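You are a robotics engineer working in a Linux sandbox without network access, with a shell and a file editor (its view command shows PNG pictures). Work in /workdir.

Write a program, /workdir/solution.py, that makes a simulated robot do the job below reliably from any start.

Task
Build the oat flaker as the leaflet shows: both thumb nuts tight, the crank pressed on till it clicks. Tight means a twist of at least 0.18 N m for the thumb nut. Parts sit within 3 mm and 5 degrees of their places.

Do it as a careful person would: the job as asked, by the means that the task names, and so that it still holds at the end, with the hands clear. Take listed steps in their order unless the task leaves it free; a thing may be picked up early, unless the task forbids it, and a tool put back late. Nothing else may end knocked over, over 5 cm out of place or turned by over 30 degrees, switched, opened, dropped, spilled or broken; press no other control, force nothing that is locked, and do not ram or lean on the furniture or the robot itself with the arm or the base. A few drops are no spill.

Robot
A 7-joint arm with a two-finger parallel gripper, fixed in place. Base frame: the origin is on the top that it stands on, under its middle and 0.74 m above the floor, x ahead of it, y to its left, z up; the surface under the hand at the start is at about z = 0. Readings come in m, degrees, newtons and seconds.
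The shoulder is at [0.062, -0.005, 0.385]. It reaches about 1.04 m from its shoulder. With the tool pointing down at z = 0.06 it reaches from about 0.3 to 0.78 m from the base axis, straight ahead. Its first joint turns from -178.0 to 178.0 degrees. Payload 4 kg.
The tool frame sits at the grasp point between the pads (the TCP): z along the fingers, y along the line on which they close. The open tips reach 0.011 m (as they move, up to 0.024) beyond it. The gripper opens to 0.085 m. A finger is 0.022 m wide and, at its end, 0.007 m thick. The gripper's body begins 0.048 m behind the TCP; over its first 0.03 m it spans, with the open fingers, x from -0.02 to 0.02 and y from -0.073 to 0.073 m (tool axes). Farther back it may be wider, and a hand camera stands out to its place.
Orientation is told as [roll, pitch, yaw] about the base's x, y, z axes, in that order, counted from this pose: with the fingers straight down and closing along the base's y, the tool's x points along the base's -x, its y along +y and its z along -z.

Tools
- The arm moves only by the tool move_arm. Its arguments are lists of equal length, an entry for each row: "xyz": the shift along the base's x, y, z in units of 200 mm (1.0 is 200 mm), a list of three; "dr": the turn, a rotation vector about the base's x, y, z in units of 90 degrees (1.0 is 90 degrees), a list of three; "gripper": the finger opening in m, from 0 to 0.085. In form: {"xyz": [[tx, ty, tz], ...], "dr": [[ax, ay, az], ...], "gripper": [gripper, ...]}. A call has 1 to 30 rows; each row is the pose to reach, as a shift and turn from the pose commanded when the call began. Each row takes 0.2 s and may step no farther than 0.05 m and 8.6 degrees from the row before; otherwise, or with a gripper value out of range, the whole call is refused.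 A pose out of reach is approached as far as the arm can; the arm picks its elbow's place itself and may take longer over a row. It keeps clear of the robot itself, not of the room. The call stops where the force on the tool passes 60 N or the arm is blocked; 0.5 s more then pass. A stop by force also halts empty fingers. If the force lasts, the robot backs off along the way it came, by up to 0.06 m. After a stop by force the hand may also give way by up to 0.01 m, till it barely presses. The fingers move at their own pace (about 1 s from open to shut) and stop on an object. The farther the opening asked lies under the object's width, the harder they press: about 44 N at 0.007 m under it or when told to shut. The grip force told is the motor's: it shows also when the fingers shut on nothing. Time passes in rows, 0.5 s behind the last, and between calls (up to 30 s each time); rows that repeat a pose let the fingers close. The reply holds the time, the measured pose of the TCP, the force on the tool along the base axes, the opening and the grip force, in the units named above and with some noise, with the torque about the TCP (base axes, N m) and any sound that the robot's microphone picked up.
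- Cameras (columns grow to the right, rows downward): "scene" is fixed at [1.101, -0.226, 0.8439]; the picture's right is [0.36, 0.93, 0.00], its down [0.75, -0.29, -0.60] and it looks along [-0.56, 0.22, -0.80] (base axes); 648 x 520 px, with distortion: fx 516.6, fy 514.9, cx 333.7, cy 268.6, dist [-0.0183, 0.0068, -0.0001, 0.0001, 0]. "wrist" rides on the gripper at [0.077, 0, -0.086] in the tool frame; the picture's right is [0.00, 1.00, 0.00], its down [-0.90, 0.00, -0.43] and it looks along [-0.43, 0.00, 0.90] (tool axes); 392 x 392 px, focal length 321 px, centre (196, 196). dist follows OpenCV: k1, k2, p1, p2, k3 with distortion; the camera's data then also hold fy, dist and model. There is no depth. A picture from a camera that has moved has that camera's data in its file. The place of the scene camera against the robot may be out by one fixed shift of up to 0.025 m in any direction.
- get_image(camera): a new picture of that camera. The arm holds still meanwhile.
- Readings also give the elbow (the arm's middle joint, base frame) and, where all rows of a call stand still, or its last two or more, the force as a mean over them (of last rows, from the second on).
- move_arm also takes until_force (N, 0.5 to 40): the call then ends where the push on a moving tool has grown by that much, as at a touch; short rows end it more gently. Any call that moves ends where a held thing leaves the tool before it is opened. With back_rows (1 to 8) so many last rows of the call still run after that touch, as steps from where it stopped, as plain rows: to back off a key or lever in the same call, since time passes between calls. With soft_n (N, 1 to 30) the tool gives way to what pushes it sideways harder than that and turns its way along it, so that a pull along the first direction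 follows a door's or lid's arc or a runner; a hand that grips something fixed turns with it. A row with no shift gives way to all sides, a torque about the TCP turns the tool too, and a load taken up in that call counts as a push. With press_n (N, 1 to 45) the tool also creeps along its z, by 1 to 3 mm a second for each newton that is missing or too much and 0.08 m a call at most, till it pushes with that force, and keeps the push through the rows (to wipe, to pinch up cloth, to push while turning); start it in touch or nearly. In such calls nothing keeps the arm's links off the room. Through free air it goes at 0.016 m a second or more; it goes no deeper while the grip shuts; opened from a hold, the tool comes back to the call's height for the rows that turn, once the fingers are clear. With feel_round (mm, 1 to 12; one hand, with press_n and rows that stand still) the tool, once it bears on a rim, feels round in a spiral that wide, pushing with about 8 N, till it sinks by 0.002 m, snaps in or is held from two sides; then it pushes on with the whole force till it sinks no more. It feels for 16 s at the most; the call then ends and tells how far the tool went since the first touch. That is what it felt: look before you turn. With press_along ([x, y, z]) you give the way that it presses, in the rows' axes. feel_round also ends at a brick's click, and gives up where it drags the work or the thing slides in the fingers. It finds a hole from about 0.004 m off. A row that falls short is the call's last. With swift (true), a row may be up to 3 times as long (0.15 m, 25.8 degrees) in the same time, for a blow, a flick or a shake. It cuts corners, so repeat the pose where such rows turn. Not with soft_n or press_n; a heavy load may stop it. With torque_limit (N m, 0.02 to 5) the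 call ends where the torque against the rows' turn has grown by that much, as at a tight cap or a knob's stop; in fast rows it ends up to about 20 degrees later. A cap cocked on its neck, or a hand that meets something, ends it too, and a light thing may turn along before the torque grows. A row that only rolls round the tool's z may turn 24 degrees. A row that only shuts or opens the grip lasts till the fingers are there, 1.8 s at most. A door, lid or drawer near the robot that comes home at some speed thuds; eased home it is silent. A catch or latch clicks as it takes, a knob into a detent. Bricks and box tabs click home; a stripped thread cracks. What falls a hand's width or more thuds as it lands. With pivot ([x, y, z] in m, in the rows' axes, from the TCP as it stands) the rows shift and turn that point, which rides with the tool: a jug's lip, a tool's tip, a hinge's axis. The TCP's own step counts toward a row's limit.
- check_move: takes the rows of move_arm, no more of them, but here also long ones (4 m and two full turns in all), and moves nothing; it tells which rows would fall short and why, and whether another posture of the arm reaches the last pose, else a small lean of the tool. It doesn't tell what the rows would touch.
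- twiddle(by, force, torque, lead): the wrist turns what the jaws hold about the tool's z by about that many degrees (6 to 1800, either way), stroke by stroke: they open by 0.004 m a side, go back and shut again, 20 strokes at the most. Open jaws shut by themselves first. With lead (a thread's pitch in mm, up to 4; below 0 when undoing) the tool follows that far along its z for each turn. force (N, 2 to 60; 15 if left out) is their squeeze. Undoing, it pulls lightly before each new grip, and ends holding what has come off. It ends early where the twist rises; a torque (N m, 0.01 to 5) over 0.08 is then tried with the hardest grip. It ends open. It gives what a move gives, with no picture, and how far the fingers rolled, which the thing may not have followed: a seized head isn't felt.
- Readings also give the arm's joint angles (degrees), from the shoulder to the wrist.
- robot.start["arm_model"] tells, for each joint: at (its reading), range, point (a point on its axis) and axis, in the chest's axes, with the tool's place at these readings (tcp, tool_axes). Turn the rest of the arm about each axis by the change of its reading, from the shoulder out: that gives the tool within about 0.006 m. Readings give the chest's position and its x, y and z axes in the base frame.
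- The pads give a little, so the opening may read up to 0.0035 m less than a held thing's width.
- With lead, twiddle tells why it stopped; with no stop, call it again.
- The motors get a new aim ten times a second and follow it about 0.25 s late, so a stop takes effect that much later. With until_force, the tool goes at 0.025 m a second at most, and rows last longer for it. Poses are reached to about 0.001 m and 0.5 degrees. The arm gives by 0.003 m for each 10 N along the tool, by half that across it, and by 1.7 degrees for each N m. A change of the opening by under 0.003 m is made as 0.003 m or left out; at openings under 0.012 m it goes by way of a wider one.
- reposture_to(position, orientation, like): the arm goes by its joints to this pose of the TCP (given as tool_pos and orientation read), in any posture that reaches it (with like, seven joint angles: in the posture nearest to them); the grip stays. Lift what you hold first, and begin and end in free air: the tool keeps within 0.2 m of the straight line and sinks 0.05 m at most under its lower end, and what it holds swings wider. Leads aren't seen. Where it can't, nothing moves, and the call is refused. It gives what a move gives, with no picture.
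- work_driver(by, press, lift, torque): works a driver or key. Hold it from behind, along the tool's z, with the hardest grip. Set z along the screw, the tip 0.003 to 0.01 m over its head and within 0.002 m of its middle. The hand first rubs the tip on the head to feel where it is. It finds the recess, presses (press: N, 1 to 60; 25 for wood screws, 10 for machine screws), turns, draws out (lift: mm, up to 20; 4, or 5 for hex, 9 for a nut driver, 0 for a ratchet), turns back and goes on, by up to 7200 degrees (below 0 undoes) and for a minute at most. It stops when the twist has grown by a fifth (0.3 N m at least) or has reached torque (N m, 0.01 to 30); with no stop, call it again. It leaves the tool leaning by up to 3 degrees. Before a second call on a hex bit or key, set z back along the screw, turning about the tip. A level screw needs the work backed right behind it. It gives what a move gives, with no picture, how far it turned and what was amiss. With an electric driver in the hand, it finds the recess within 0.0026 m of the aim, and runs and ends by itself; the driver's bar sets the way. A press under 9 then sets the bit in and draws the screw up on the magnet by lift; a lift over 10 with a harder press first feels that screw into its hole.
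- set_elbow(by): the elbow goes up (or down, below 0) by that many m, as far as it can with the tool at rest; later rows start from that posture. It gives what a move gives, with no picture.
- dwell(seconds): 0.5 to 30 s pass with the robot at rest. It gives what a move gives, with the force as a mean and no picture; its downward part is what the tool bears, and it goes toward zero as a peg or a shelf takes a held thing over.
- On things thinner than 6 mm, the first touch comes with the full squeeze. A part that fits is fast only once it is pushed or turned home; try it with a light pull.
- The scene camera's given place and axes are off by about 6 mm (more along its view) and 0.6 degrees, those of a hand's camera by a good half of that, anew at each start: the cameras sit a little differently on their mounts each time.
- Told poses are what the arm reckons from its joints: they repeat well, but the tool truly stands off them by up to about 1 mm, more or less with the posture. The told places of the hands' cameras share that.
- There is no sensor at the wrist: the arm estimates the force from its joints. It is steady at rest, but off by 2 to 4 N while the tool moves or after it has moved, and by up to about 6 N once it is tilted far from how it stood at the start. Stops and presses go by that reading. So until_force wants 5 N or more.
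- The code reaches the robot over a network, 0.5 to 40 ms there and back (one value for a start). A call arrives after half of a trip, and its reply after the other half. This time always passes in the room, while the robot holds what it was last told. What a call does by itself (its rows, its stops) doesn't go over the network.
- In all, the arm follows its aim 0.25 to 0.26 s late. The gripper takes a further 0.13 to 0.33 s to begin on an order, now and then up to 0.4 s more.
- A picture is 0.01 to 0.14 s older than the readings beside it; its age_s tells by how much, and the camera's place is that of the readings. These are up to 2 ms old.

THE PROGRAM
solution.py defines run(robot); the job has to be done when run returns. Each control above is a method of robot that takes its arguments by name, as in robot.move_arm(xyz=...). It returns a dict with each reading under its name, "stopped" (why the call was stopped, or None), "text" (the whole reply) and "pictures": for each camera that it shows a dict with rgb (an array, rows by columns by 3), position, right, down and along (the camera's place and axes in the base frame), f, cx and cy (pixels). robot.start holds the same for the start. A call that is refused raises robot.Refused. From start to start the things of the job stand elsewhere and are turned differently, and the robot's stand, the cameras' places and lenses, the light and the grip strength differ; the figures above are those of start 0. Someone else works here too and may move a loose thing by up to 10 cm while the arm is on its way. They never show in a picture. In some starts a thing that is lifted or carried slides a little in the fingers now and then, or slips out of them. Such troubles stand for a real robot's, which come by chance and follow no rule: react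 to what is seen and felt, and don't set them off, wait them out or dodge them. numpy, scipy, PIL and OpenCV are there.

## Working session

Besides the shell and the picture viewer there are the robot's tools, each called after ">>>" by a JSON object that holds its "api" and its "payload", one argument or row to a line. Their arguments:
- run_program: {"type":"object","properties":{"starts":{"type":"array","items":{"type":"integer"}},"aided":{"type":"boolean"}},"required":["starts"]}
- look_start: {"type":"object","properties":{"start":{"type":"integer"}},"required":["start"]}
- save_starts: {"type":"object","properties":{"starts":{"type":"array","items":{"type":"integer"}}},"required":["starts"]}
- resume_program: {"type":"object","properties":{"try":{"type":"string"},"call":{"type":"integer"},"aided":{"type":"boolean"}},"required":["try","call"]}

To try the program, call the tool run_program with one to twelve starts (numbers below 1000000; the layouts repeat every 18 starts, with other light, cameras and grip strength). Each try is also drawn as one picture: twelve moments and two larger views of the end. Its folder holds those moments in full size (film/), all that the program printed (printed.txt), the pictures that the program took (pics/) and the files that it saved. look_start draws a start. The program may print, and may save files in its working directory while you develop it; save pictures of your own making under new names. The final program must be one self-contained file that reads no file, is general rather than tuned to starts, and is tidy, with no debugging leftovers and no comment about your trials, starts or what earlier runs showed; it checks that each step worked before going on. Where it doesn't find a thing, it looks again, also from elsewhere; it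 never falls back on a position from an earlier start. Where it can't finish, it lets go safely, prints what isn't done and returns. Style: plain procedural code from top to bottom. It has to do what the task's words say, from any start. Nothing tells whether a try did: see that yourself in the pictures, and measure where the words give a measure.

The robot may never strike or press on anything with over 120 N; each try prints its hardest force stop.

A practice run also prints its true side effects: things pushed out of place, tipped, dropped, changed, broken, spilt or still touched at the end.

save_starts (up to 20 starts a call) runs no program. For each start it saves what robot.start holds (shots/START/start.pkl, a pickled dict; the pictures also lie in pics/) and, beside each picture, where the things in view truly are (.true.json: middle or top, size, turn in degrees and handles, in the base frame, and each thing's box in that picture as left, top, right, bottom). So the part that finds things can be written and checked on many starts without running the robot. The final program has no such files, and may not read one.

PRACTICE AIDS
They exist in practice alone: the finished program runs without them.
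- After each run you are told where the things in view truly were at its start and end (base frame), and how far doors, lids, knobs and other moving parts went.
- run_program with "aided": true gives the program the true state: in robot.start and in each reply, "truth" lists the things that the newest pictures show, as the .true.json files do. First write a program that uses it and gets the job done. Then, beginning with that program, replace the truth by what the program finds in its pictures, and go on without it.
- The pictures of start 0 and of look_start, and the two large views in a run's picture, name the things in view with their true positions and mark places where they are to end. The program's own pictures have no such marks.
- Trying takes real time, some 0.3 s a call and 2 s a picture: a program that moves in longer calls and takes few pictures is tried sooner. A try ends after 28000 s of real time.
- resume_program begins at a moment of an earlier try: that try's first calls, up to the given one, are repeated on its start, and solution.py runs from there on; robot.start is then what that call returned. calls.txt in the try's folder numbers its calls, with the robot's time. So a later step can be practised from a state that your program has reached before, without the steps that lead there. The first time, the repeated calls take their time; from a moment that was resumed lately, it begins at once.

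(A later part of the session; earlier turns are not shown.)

View /workdir/tmp/a.png

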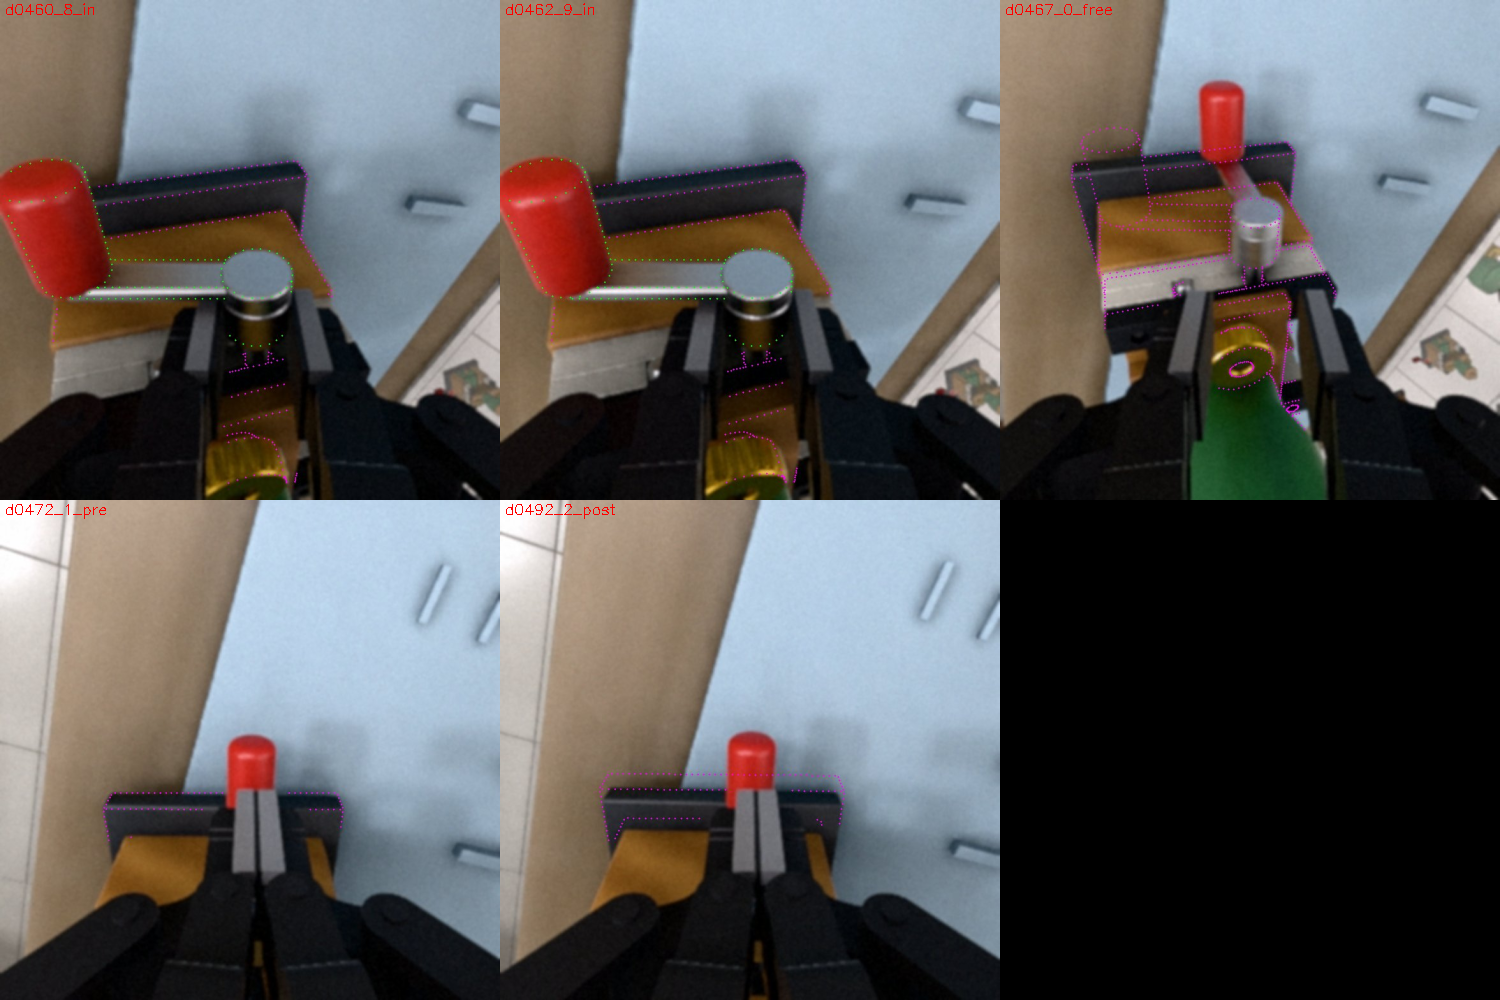

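```bash
cd /workdir && wc -l src/*.py && ls
```

```text
  220 src/10_geometry.py
  173 src/20_parts.py
  246 src/30_arm.py
  171 src/40_camera.py
  145 src/50_fit.py
  214 src/60_search.py
  316 src/70_grips.py
  135 src/80_watching.py
  155 src/85_handling.py
   52 src/90_main.py
 1827 total
both.sh
build.py
dev.py
dev_collect.py
dev_log.py
e1.py
e2.py
e3.py
e4.py
e5.py
e6.py
kin.py
lg.sh
lib0.py
measure.py
mk.sh
pics
runs
shots
solution.py
src
start0
t1.py
t10.py
t11.py
t12.py
t2.py
t3.py
t4.py
t5.py
t6.py
t7.py
t8.py
t9.py
tl.py
tmp
```

```bash
cd /workdir && cat src/10_geometry.py src/20_parts.py src/30_arm.py
```

```text
"""Builds the oat flaker as its leaflet shows.

Every part is described by a few convex solids. These serve to fit the part's outline
in the wrist camera's pictures, and to plan grips and paths that touch nothing else.
A pose is a 4 x 4 matrix; lengths are in metres unless they are marked as mm.
"""
import functools
import itertools

import cv2
import numpy as np
from scipy.spatial.transform import Rotation

MM = 0.001
X, Y, Z = np.eye(3)


# ---------------------------------------------------------------- poses

def unit(v):
    v = np.asarray(v, float)
    return v / np.maximum(np.linalg.norm(v, axis=-1, keepdims=True), 1e-12)


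def pose(position=(0, 0, 0), rotation=None):
    T = np.eye(4)
    T[:3, 3] = position
    if rotation is not None:
        T[:3, :3] = rotation
    return T


def spin(axis, degrees):
    return Rotation.from_rotvec(unit(axis) * degrees, degrees=True).as_matrix()


def turn(axis, degrees):
    return pose(rotation=spin(axis, degrees))


def shifted(T, shift):
    return pose(shift) @ T


def inverse(T):
    return pose(-T[:3, 3] @ T[:3, :3], T[:3, :3].T)


def apply(T, points):
    return np.asarray(points) @ T[:3, :3].T + T[:3, 3]


def difference(A, B):
    """The turn (rotation vector, radians) and the shift that lead from pose B to pose A."""
    return np.r_[Rotation.from_matrix(A[:3, :3] @ B[:3, :3].T).as_rotvec(), A[:3, 3] - B[:3, 3]]


def nudged(T, step):
    return pose(T[:3, 3] + step[3:], Rotation.from_rotvec(step[:3]).as_matrix() @ T[:3, :3])


def gap(A, B):
    """Distance and angle (degrees) between two poses."""
    d = difference(A, B)
    return np.linalg.norm(d[3:]), np.degrees(np.linalg.norm(d[:3]))


def angle(a, b):
    return np.degrees(np.arccos(np.clip(unit(a) @ unit(b), -1, 1)))


def aligning(a, b):
    """The smallest rotation that takes direction a to direction b."""
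    axis = np.cross(a, b)
    if np.linalg.norm(axis) < 1e-9:
        axis = np.cross(a, X if abs(unit(a)[0]) < 0.9 else Y)
    return spin(axis, angle(a, b))


def heading(degrees):
    return spin(Z, degrees) @ X


# ---------------------------------------------------------------- solids and models

COLOURS = ["wood", "brass", "green", "red", "white", "steel", "black", "board"]


def solid(ring_a, ring_b, colour="black"):
    """A convex solid between two rings of corners (mm): its faces and its edges."""
    a, b = np.array(ring_a) * MM, np.array(ring_b) * MM
    n = len(a)
    corners = np.vstack([a, b])
    cap = np.cross(a[1] - a[0], a[2] - a[1])
    normals = unit(np.vstack([np.cross(np.roll(a, -1, 0) - a, b - a), cap, cap]))
    anchors = np.vstack([a, a[0], b[0]])
    normals *= np.sign(((anchors - corners.mean(0)) * normals).sum(1))[:, None]
    edges = []
    for i in range(n):
        j = (i + 1) % n
        edges += [(a[i], a[j], normals[i], normals[n]), (b[i], b[j], normals[i], normals[n + 1]),
                  (a[j], b[j], normals[i], normals[j])]
    return {"corners": corners, "normals": normals, "offsets": (normals * anchors).sum(1),
            "edges": edges, "colour": COLOURS.index(colour)}


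def box(xs, ys, zs, colour="black"):
    ring = [(xs[0], ys[0]), (xs[1], ys[0]), (xs[1], ys[1]), (xs[0], ys[1])]
    return solid([(x, y, zs[0]) for x, y in ring], [(x, y, zs[1]) for x, y in ring], colour)


def circle(centre, axis, radius, sides=24):
    a = np.arange(sides)[:, None] * 2 * np.pi / sides
    u = unit(np.cross(axis, X if abs(axis[0]) < 0.9 else Y))
    return np.asarray(centre) + radius * 1.005 * (np.cos(a) * u + np.sin(a) * np.cross(axis, u))


def cone(origin, axis, span, radii, colour="black", sides=24):
    radii = np.broadcast_to(radii, 2)
    return solid(*[circle(origin + axis * s, axis, r, sides) for s, r in zip(span, radii)], colour)


def rounded(xs, ys, z, radius):
    """The corners of a level rectangle with rounded corners."""
    centres = [(xs[1] - radius, ys[1] - radius), (xs[0] + radius, ys[1] - radius),
               (xs[0] + radius, ys[0] + radius), (xs[1] - radius, ys[0] + radius)]
    return np.array([(x, y, z) + radius * heading(90 * k + a)
                     for k, (x, y) in enumerate(centres) for a in (0, 22.5, 45, 67.5, 90)])


def distance(shape, points):
    """How far points in a model's own frame lie outside it (below zero: inside)."""
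    depth = points @ shape["normals"].T - shape["offsets"]
    return np.maximum.reduceat(depth, shape["starts"], axis=1).min(1)


def model(solids, rims=(), spacing=2.0 * MM):
    """Joins solids and the rims of their holes (ring, face normal); samples all true edges."""
    corners = np.vstack([s["corners"] for s in solids])
    middle = (corners.min(0) + corners.max(0)) / 2
    shape = {"solids": solids, "corners": corners, "middle": middle,
             "radius": np.linalg.norm(corners - middle, axis=1).max(),
             "normals": np.vstack([s["normals"] for s in solids]),
             "offsets": np.concatenate([s["offsets"] for s in solids]),
             "starts": np.cumsum([0] + [len(s["normals"]) for s in solids[:-1]])}
    edges = [e + (s["colour"],) for s in solids for e in s["edges"]]
    for ring, normal in rims:
        edges += [(a * MM, b * MM, normal, normal, 0) for a, b in zip(ring, np.roll(ring, -1, 0))]
    rows = []
    for a, b, first, second, colour in edges:
        count = max(1, round(np.linalg.norm(b - a) / spacing + 0.01))
        along = (np.arange(count)[:, None] + 0.5) / count
        rows.append(np.c_[a + along * (b - a), np.tile(np.r_[unit(b - a), first, second, colour], (count, 1))])
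    point, tangent, first, second, colour = np.split(np.vstack(rows), [3, 6, 9, 12], axis=1)
    bend = (first * second).sum(1)
    rim, sharp = bend > 0.9999, bend < 0.85

    def inside(a, b):
        return distance(shape, point + 0.2 * MM * (a * first + b * second)) < 0

    beside = inside(1, -1).astype(int) + inside(-1, 1)
    seam = sharp & ((beside == 2) | ((beside == 1) & ~inside(1, 1)))
    keep = rim | ~(seam | (distance(shape, point) < -0.1 * MM))
    shape.update(point=point[keep], tangent=tangent[keep], first=first[keep], second=second[keep],
                 crease=(sharp | rim)[keep], rim=rim[keep], colour=colour[keep, 0])
    return shape


def joined(shape, other, T):
    """A model with another one fixed to it at a pose."""
    R, normals = T[:3, :3].T, other["normals"] @ T[:3, :3].T
    added = {"normals": normals, "offsets": other["offsets"] + normals @ T[:3, 3],
             "starts": other["starts"] + len(shape["normals"])}
    added.update({key: apply(T, other[key]) for key in ("corners", "point", "skin")})
    added.update({key: other[key] @ R for key in ("tangent", "first", "second")})
    added.update({key: other[key] for key in ("crease", "rim", "colour")})
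    whole = {key: np.concatenate([shape[key], added[key]]) for key in added}
    points, areas, colours = other["patches"]
    whole["patches"] = [np.concatenate(both) for both in zip(shape["patches"], (apply(T, points), areas @ R, colours))]
    whole["solids"] = shape["solids"] + [{"corners": apply(T, s["corners"])} for s in other["solids"]]
    whole["middle"] = (whole["corners"].min(0) + whole["corners"].max(0)) / 2
    whole["radius"] = np.linalg.norm(whole["corners"] - whole["middle"], axis=1).max()
    return whole


def patches(shape, count=150):
    """Equal patches of a model's outer faces: their middles, area vectors and colours."""
    rows = []
    for s in shape["solids"]:
        a, b = np.split(s["corners"], 2)
        for i in range(len(a)):
            j = (i + 1) % len(a)
            for corners, face in (((a[i], a[j], b[i]), i), ((b[i], b[j], a[j]), i),
                                  ((a[i], a[j], a.mean(0)), -2), ((b[i], b[j], b.mean(0)), -1)):
                rows.append(np.r_[np.ravel(corners), s["normals"][face], s["colour"]])
    rows = np.array(rows)
    rows = rows[np.lexsort(np.round(rows[:, 9:12], 1).T)]
    area = np.cumsum(np.linalg.norm(np.cross(rows[:, 3:6] - rows[:, :3], rows[:, 6:9] - rows[:, :3]), axis=1)) / 2
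    rows = rows[np.searchsorted(area, (np.arange(count) + 0.5) / count * area[-1])]
    u, v = ((np.arange(count)[:, None] + 0.5) * (0.7548777, 0.5698403) % 1).T[..., None]
    u, v = np.where(u + v > 1, 1 - u, u), np.where(u + v > 1, 1 - v, v)
    points = rows[:, :3] * (1 - u - v) + rows[:, 3:6] * u + rows[:, 6:9] * v
    outer = distance(shape, points + 0.3 * MM * rows[:, 9:12]) > 0
    return points[outer], rows[outer, 9:12] * area[-1] / count, rows[outer, 12].astype(int)


def blocked(shape, points, eye, swell):
    """Which of the points a model, swollen by so much, hides from the eye (all in its frame)."""
    hidden = np.zeros(len(points), bool)
    rays = unit(points - eye)
    towards = shape["middle"] - eye
    near = np.flatnonzero(towards @ towards - (rays @ towards) ** 2 < (shape["radius"] + abs(swell)) ** 2)
    if len(near):
        slope = (eye - points[near]) @ shape["normals"].T
        slope[np.abs(slope) < 1e-12] = 1e-12
        t = (shape["offsets"] + swell - points[near] @ shape["normals"].T) / slope
        enter = np.maximum.reduceat(np.where(slope < 0, t, 0), shape["starts"], axis=1)
        leave = np.minimum.reduceat(np.where(slope > 0, t, 1), shape["starts"], axis=1)
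        hidden[near] = (np.maximum(enter, 0) < np.minimum(leave, 1)).any(1)
    return hidden


# ---------------------------------------------------------------- the parts (mm)

ORIGIN = np.zeros(3)
BOARD_TOP = 14 * MM


def holes(axis, height, places):
    """The rims, on both faces, of upright holes at (place along the axis, radius)."""
    return [(circle(axis * at + Z * z, Z, r), Z * side) for at, r in places for z, side in ((0, -1), (height, 1))]


def frame_model():
    solids = [box((-70, 70), (-60, 60), (0, 15.3), "black"), box((-31.2, 31.2), (38.2, 50), (15.3, 60.4), "wood")]
    for side in (-1, 1):
        solids.append(box(sorted((side * 31.2, side * 52.8)), (-49.8, 49.8), (15.3, 71.2), "wood"))
        for y, radius, top in ((-36, 2.9, 101.8), (0, 3.9, 124), (36, 2.9, 101.8)):
            foot = np.array([side * 42, y, 0])
            solids += [cone(foot, Z, (71.2, top - 1), radius, "steel", 16),
                       cone(foot, Z, (top - 1, top), (radius, radius - 1), "steel", 16)]
    return model(solids, spacing=3 * MM)


def scoop_model():
    xs, ys = (-29, 29), (-42.8, 42.8)
    return model([solid(rounded(xs, ys, 0, 4), rounded(xs, ys, 36, 4), "green"),
                  cone(Z * 20, -Y, (42.8, 52), 3.8, "wood"), cone(Z * 20, -Y, (52, 59.7), 7.9, "wood")],
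                 [(rounded((-26.6, 26.6), (-40.4, 40.4), 36, 2), Z)])


def bearing_model():
    blocks = [box((-8, 8), ys, (12.5, 21), "white") for ys in ((-48, -20), (-11, 11), (20, 48))]
    return model([box((-8, 8), (-48, 48), (0, 12.5), "white")] + blocks,
                 holes(Y, 21, ((-36, 3.5), (0, 4.5), (36, 3.5))))


def roller_model(colour, end):
    return model([cone(ORIGIN, X, (-32, 32), 15, colour), cone(ORIGIN, X, (-51.7, -32), 3.9, "steel", 16),
                  cone(ORIGIN, X, (32, end), 3.9, "steel", 16)])


def lathe_model(colour, sections, rims=()):
    return model([cone(ORIGIN, Z, span, radii, colour, 36) for span, radii in sections],
                 [(circle(Z * z, Z, r, 36), Z * side) for z, r, side in rims])


MODELS = {
    "frame": frame_model(),
    "scoop": scoop_model(),
    "bearing": bearing_model(),
    "idle roller": roller_model("steel", 51.7),
    "drive roller": roller_model("brass", 77.5),
    "keeper": model([box((-8, 8), (-48, 48), (0, 12), "black")], holes(Y, 12, ((-36, 3.5), (0, 4.5), (36, 3.5)))),
    "bridge": model([box((-56, 56), (-24, 24), (0, 8), "wood")], holes(X, 8, ((-42, 4.6), (0, 15.7), (42, 4.6)))),
    "nut": lathe_model("brass", (((0, 4), 8), ((4, 13.8), 12.7)), ((0, 4.6, -1), (13.8, 4.6, 1))),
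    "hopper": lathe_model("green", (((0, 7), 14.7), ((7, 21), 20.5), ((21, 42.5), (20.5, 29)), ((42.5, 66), 29)),
                          ((66, 25.9, 1),)),
    "lid": lathe_model("wood", (((0, 6), 25), ((6, 11), 29.3), ((11, 19), 8.1), ((19, 31), 10.8))),
    "crank": model([cone(ORIGIN, X, (0, 20.5), 10, "steel"), box((15.5, 20), (-5.5, 5.5), (-52, 0), "steel"),
                    cone(-Z * 50.2, X, (20, 50), 9.5, "red")], [(circle(ORIGIN, X, 4.4), -X)]),
    "board": model([solid(*[rounded((-430, 430), (-120, 120), z, 20) for z in (0, 14)], "board")], spacing=10 * MM),
    "leaflet": model([solid(*[[(x, 0, 0), (x, 134, 265), (x, 140, 265), (x, 193, 0)] for x in (-210, 210)], "white")],
                     spacing=10 * MM),
    "table": model([box((-2000, 2000), (-2000, 2000), (-300, 0))], spacing=1),
    "stand": model([box((-115, 115), (-135, 220), (0, 103)), cone(X * 60, Z, (103, 440), 55, sides=12),
                    cone(np.array([-75, 160, 0]), Z, (103, 900), 50, sides=12)], spacing=1),
    "rest": model([box((-45, 45), (-18, 18), (0, 8))], spacing=1),
    "cradle": model([box((-12, 12), (-18, 18), (0, 4))], spacing=1),
    "unknown": model([box((-520, 520), (-420, 420), (0, 275))], spacing=1),
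}
ROUND = ("nut", "hopper", "lid")
KINDS = {name: name.rstrip(" 12") for name in (
    "frame", "scoop", "hopper", "crank", "drive roller", "bridge", "lid", "nut 1", "nut 2", "keeper 1", "keeper 2",
    "bearing 1", "bearing 2", "idle roller")}

FLOOR = ("table", "board")
WORLD = {}


def put(name, kind, T):
    WORLD[name] = {"kind": kind, "T": T}


def shape_of(name):
    return MODELS[WORLD[name]["kind"]]


def middle_of(name):
    return apply(WORLD[name]["T"], shape_of(name)["middle"])


def surface(solids, spacing):
    """Points spread over the faces of solids."""
    def between(a, b):
        count = int(np.ceil(np.linalg.norm(b - a, axis=-1).max() / spacing)) + 1
        return np.linspace(a, b, count)

    points = []
    for s in solids:
        a, b = np.split(s["corners"], 2)
        for i in range(len(a)):
            j = (i + 1) % len(a)
            edge = between(np.array([a[i], b[i]]), np.array([a[j], b[j]]))
            points.append(between(edge[:, 0], edge[:, 1]).reshape(-1, 3))
            points += [between(edge[:, k], ring.mean(0) + 0 * edge[:, k]).reshape(-1, 3) for k, ring in enumerate((a, b))]
    points = np.vstack(points)
    _, first = np.unique(np.round(points / spacing), axis=0, return_index=True)
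    return np.vstack([points[first]] + [s["corners"] for s in solids if len(s["corners"]) <= 16])


def clearance(points, skip=(), limit=0.03):
    """The least distance of the points from the known things, up to the limit."""
    points = points.reshape(-1, 3)
    low, high = points.min(0) - limit, points.max(0) + limit
    least = limit
    for name, thing in WORLD.items():
        if name in skip:
            continue
        shape = MODELS[thing["kind"]]
        corners = apply(thing["T"], shape["corners"])
        a, b = corners.min(0), corners.max(0)
        if (a > high).any() or (b < low).any():
            continue
        near = points[((points > a - least) & (points < b + least)).all(1)]
        if len(near):
            least = min(least, distance(shape, apply(inverse(thing["T"]), near)).min())
        if least < 0:
            break
    return least


# ---------------------------------------------------------------- the hand (mm, tool frame)

HAND_SHAPES = {}


def tip_reach(opening):
    """How far the finger tips stand out beyond the tool's centre."""
    return np.sqrt(0.0571 ** 2 - (opening / 2 - 0.005) ** 2) - 0.0323


def hand_shape(opening):
    """The hand at an opening: its fingers as a model, and fine and coarse points on all of it."""
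    key = round(opening / MM)
    if key not in HAND_SHAPES:
        half, tip = key / 2, tip_reach(key * MM) / MM
        pads, links = [], []
        for side in (-1, 1):
            pads += [box((-11, 11), sorted((side * half, side * (half + 7.5))), (tip - 37.5, tip)),
                     box((-8, 8), sorted((side * (half + 7.5), side * (half + 13.5))), (tip - 37.5, tip - 6))]
            outline = np.float32([(half + 1, tip - 38), (half + 14, tip - 36), (half + 32, tip - 42),
                                  (63 + 0.2 * half, -62 - 0.6 * half), (60, -98), (8, -98)])
            outline = cv2.convexHull(outline)[:, 0].astype(float)
            links.append(solid(*[[(x, side * y, z) for y, z in outline] for x in (-19.5, 19.5)]))
        palm = [(-22, -48), (22, -48), (43, -80), (43, -100), (-43, -100), (-43, -80)]
        links.append(solid(*[[(x, y, z) for y, z in palm] for x in (-19.5, 19.5)]))
        body = [cone(ORIGIN, Z, (-280, -95), 40, sides=16), box((-57, -30), (-15, 15), (-124, -83)),
                box((35, 99), (-16, 16), (-125, -80)), box((35, 81), (-48, 48), (-170, -134))]
        HAND_SHAPES[key] = {
            "model": model(pads + links, spacing=1), "whole": model(pads + links + body, spacing=1),
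            "fine": np.vstack([surface(pads, 3 * MM), surface(links, 6 * MM), surface(body, 12 * MM)]),
            "coarse": np.vstack([surface(pads, 9 * MM), surface(links + body, 18 * MM)])}
    return HAND_SHAPES[key]


for part_shape in MODELS.values():
    part_shape["patches"] = patches(part_shape, 150 if part_shape["radius"] < 0.08 else 400)
    if part_shape["radius"] < 0.15:
        part_shape["skin"] = surface(part_shape["solids"], 5 * MM)
scoop_skin = MODELS["scoop"]["skin"]
MODELS["scoop"]["skin"] = scoop_skin[(np.abs(scoop_skin[:, :2]) > (0.026, 0.04)).any(1) | (scoop_skin[:, 2] < MM)]
BARE_FRAME = MODELS["frame"]


# ---------------------------------------------------------------- the arm

STATE = {}
TOOL_DOWN = np.diag([-1.0, 1.0, -1.0])
JOINT_MARGIN = np.radians([8, 6, 8, 3, 8, 6, 14])


def forward(q):
    """Tool poses, joint points and joint axes for rows of joint angles."""
    arm = STATE["arm"]
    R, t = np.tile(np.eye(3), (len(q), 1, 1)), np.zeros((len(q), 3))
    points, axes = [], []
    for j in range(7):
        points.append(R @ arm["point"][j] + t)
        axes.append(R @ arm["axis"][j])
        R = R @ Rotation.from_rotvec((q[:, j] - arm["at"][j])[:, None] * arm["axis"][j]).as_matrix()
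        t = points[-1] - R @ arm["point"][j]
    T = np.tile(np.eye(4), (len(q), 1, 1))
    T[:, :3, :3], T[:, :3, 3] = R @ arm["tool"][:3, :3], R @ arm["tool"][:3, 3] + t
    return T, np.stack(points, 1), np.stack(axes, 1)


def rough_postures(tools):
    """Joint angles, with the elbow up, that come close to the tool poses."""
    home, points, _ = (a[0] for a in forward(np.zeros((1, 7))))
    upper, fore = points[3, 2] - points[1, 2], points[5, 2] - points[3, 2]
    wrist = tools[:, :3, 3] - (home[2, 3] - points[5, 2]) * tools[:, :3, 2] - points[1] * (1, 0, 1)
    out = np.hypot(wrist[:, 0], wrist[:, 1])
    bend = np.arccos(np.clip(((wrist ** 2).sum(1) - upper ** 2 - fore ** 2) / (2 * upper * fore), -0.99, 0.995))
    q = np.zeros((len(tools), 7))
    q[:, 0], q[:, 3] = np.arctan2(wrist[:, 1], wrist[:, 0]), bend
    q[:, 1] = np.arctan2(out, wrist[:, 2]) - np.arctan2(fore * np.sin(bend), upper + fore * np.cos(bend))
    forearm = Rotation.from_euler("ZY", np.c_[q[:, 0], q[:, 1] + bend]).as_matrix()
    M = forearm.transpose(0, 2, 1) @ tools[:, :3, :3] @ home[:3, :3].T
    ahead, aside = M[:, 0, 2], M[:, 1, 2]
    side = np.where(ahead < -0.25 * np.abs(aside), -1, 1)
    q[:, 4] = -np.where(np.abs(aside) < 0.2, np.arctan(ahead * aside / (ahead ** 2 + 0.05)),
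                        np.arctan2(side * aside, side * ahead))
    q[:, 5] = np.arctan2(ahead * np.cos(q[:, 4]) - aside * np.sin(q[:, 4]), M[:, 2, 2])
    rest = Rotation.from_euler("ZY", np.c_[-q[:, 4], q[:, 5]]).as_matrix().transpose(0, 2, 1) @ M
    q[:, 6] = -np.arctan2(rest[:, 1, 0], rest[:, 0, 0])
    return q


def postures(tools, like=None):
    """Joint angles for tool poses, near to given ones if any, and whether each lies well within the arm's range."""
    tools = np.reshape(tools, (-1, 4, 4))
    q = rough_postures(tools) if like is None else np.tile(like, (len(tools), 1))
    for _ in range(5 if like is None else 8):
        T, points, axes = forward(q)
        error = np.c_[tools[:, :3, 3] - T[:, :3, 3],
                      0.3 * Rotation.from_matrix(tools[:, :3, :3] @ T[:, :3, :3].transpose(0, 2, 1)).as_rotvec()]
        J = np.concatenate([np.cross(axes, T[:, None, :3, 3] - points), 0.3 * axes], 2)
        step = (J @ np.linalg.solve(J.transpose(0, 2, 1) @ J + 1e-5 * np.eye(6), error[..., None]))[..., 0]
        q += step / np.maximum(1, np.abs(step).max(1, keepdims=True) / 0.3)
    low, high = STATE["arm"]["range"].T
    ok = (np.linalg.norm(error, axis=1) < 1.5 * MM) & ((q > low + JOINT_MARGIN) & (q < high - JOINT_MARGIN)).all(1)
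    return q, ok & (np.abs(q[:, 2]) < 0.7) & (q[:, 3] > 0.28)


def connect(robot):
    start, arm = robot.start, robot.start["arm_model"]
    chest = pose(start["chest position"], np.array(start["chest axes"]).T)
    STATE.clear()
    STATE["arm"] = {"at": np.radians(arm["at"]), "range": np.radians(arm["range"]),
                    "point": apply(chest, arm["point"]), "axis": unit(np.array(arm["axis"]) @ chest[:3, :3].T),
                    "tool": chest @ pose(arm["tcp"], Rotation.from_matrix(np.array(arm["tool_axes"]).T).as_matrix())}
    STATE.update(robot=robot, opening=0.085, held=None, seated={}, lost={}, failed=[])
    note(start)
    MODELS["frame"] = BARE_FRAME
    WORLD.clear()
    put("table", "table", pose())
    put("stand", "stand", pose())


def tool():
    reply = STATE["reply"]
    return pose(reply["tool_pos"], Rotation.from_euler("xyz", reply["orientation"], degrees=True).as_matrix() @ TOOL_DOWN)


def joints():
    return np.radians(STATE["reply"]["joint angles"])


def width():
    return STATE["reply"]["width"]


def force():
    return np.array(STATE["reply"].get("mean force", STATE["reply"]["contact_force"]))


def note(reply, told=None):
    """Keeps a reply, and the pose from which the next rows count; False if the call was stopped."""
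    STATE["reply"] = reply
    followed = told is not None and not reply.get("stopped")
    if followed:
        off, turned = gap(told, tool())
        followed = off < 1.2 * MM + 0.3 * MM * max(0, np.linalg.norm(force()) - 3) and turned < 1
    STATE["aim"] = told if followed else tool()
    return not reply.get("stopped")


def move(goal, opening=None, step=0.03, rest=0, **options):
    """Moves the tool along a straight line; False if the move was stopped or fell short."""
    if opening is not None:
        STATE["opening"] = float(np.clip(opening, 0, 0.085))
    while True:
        start = STATE["aim"]
        way = difference(goal, start)
        count = max(1, int(np.ceil(max(np.linalg.norm(way[3:]) / step, np.degrees(np.linalg.norm(way[:3])) / 7))))
        shares = np.arange(1, min(count, 30 - rest) + 1) / count
        rows = np.r_[shares, [shares[-1]] * rest][:, None] * way
        reply = STATE["robot"].move_arm(xyz=(rows[:, 3:] / 0.2).tolist(), dr=(np.degrees(rows[:, :3]) / 90).tolist(),
                                        gripper=[STATE["opening"]] * len(rows), **options)
        end = nudged(start, rows[-1])
        if not note(reply, None if "press_n" in options else end) or gap(end, tool())[0] > 0.015:
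            return False
        if shares[-1] == 1:
            return True


def fingers(opening):
    return move(STATE["aim"], opening)


def settle(goal):
    """Moves through free air, and corrects once if the reading stays off the goal."""
    if not move(goal):
        return False
    off, turned = gap(goal, tool())
    if off < 0.6 * MM and turned < 0.35:
        return True
    STATE["aim"] = tool()
    return move(goal)


def carried(tools, opening, detail="coarse"):
    """Points on the hand, and on what it holds, at each of the tool poses."""
    points = hand_shape(opening)[detail]
    if STATE["held"]:
        points = np.vstack([points, apply(STATE["held"]["grip"], MODELS[STATE["held"]["kind"]]["skin"])])
    tools = np.reshape(tools, (-1, 4, 4))
    return points @ tools[:, :3, :3].transpose(0, 2, 1) + tools[:, None, :3, 3]


def links_clear(q):
    """Whether the forearm and the wrist keep off the things on the table."""
    points = forward(np.atleast_2d(q))[1]
    bones = np.concatenate([np.linspace(points[:, a], points[:, b], 6) for a, b in ((3, 5), (5, 6))])
    return clearance(bones, ("stand",), 0.07) > 0.06 and clearance(points[:, 5], (), 0.07) > 0.06


def line(a, b, step=0.012):
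    way = difference(b, a)
    count = int(np.ceil(max(np.linalg.norm(way[3:]), 0.15 * np.linalg.norm(way[:3])) / step)) + 1
    return np.array([nudged(a, s * way) for s in np.linspace(0, 1, max(count, 2))])


def line_reachable(tools, q):
    """Whether the arm can follow the tool poses from a posture at the first of them."""
    q, ok = postures(tools, q)
    return ok.all() and links_clear(q)


def leg(start, q, goal, opening):
    """A free way between two poses: straight, or by the joints. None if there is none."""
    q_goal, ok = postures(goal)
    if not ok[0]:
        return None
    margin = min(0.014, min(clearance(carried(T, opening), limit=0.016) for T in (start, goal)) - 1.5 * MM)
    if np.abs(q_goal[0] - q).max() < 0.7 and np.abs(q_goal - postures(goal, q)[0]).max() < 0.25:
        tools = line(start, goal)
        if line_reachable(tools, q) and clearance(carried(tools, opening), limit=0.015) > margin:
            return {"goal": goal, "q": q_goal[0], "straight": True}
    path = np.linspace(q, q_goal[0], int(np.abs(q_goal[0] - q).max() / 0.04) + 3)
    tools = forward(path)[0]
    sag = min(start[2, 3], goal[2, 3]) - tools[:, 2, 3].min()
    swing = np.linalg.norm(tools[:, None, :3, 3] - np.linspace(start, goal, 30)[:, :3, 3], axis=2).min(1).max()
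    if sag < 0.04 and swing < 0.18 and links_clear(path) and clearance(carried(tools, opening), limit=0.02) > max(margin, 0.012):
        return {"goal": goal, "q": q_goal[0], "straight": False}
    return None


def route(goal, opening):
    """Legs that lead to the goal, over the things between if need be. None if there is no way."""
    start = tool()
    detours = [(rise, back) for rise in (0, 0.03, 0.06, 0.1, 0.15, 0.2, 0.27) for back in (0, 0.06)]

    @functools.cache
    def leaving(rise, back):
        if not rise + back:
            return start, joints(), []
        way = leg(start, joints(), shifted(start, rise * Z - back * start[:3, 2]), opening)
        return way and (way["goal"], way["q"], [way])

    @functools.cache
    def arriving(rise, back):
        T = shifted(goal, rise * Z - back * goal[:3, 2])
        q, ok = postures(T)
        ways = [leg(T, q[0], goal, opening)] if rise + back else []
        return (T, q[0], ways) if ok[0] and None not in ways else None

    pairs = sorted(itertools.product(detours, repeat=2),
                   key=lambda pair: np.sum(pair) + 0.04 * np.count_nonzero(np.sum(pair, 1)) + 0.1 * np.sum(pair, 0)[1])
    for arch, (first, last) in itertools.product((0, 0.12, 0.25), pairs):
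        if not (leaving(*first) and arriving(*last)):
            continue
        (here, q, legs), (there, q_there, closing) = leaving(*first), arriving(*last)
        if arch:
            top = leg(here, q, shifted(forward((q + q_there)[None] / 2)[0][0], arch * Z), opening)
            if top is None:
                continue
            here, q, legs = top["goal"], top["q"], legs + [top]
        across = leg(here, q, there, opening)
        if across:
            return legs + [across] + closing
    return None


def travel(goal, opening=None):
    """Takes the hand through free air to a pose; False if there is no way or it was stopped."""
    robot = STATE["robot"]
    if opening is not None and abs(opening - STATE["opening"]) > MM:
        if clearance(carried(tool(), opening)) < 4 * MM:
            move(tool() @ pose(-0.04 * Z))
        fingers(opening)
    legs = route(goal, width())
    if legs is None:
        return False
    for part in legs:
        T = part["goal"]
        if part["straight"]:
            arrived = move(T)
        else:
            try:
                angles = Rotation.from_matrix(T[:3, :3] @ TOOL_DOWN).as_euler("xyz", degrees=True)
                arrived = note(robot.reposture_to(position=T[:3, 3].tolist(), orientation=angles.tolist(),
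                                                  like=np.degrees(part["q"]).tolist()))
            except robot.Refused:
                arrived = False
        if not arrived or gap(T, tool())[0] > 4 * MM:
            return False
    return True
```

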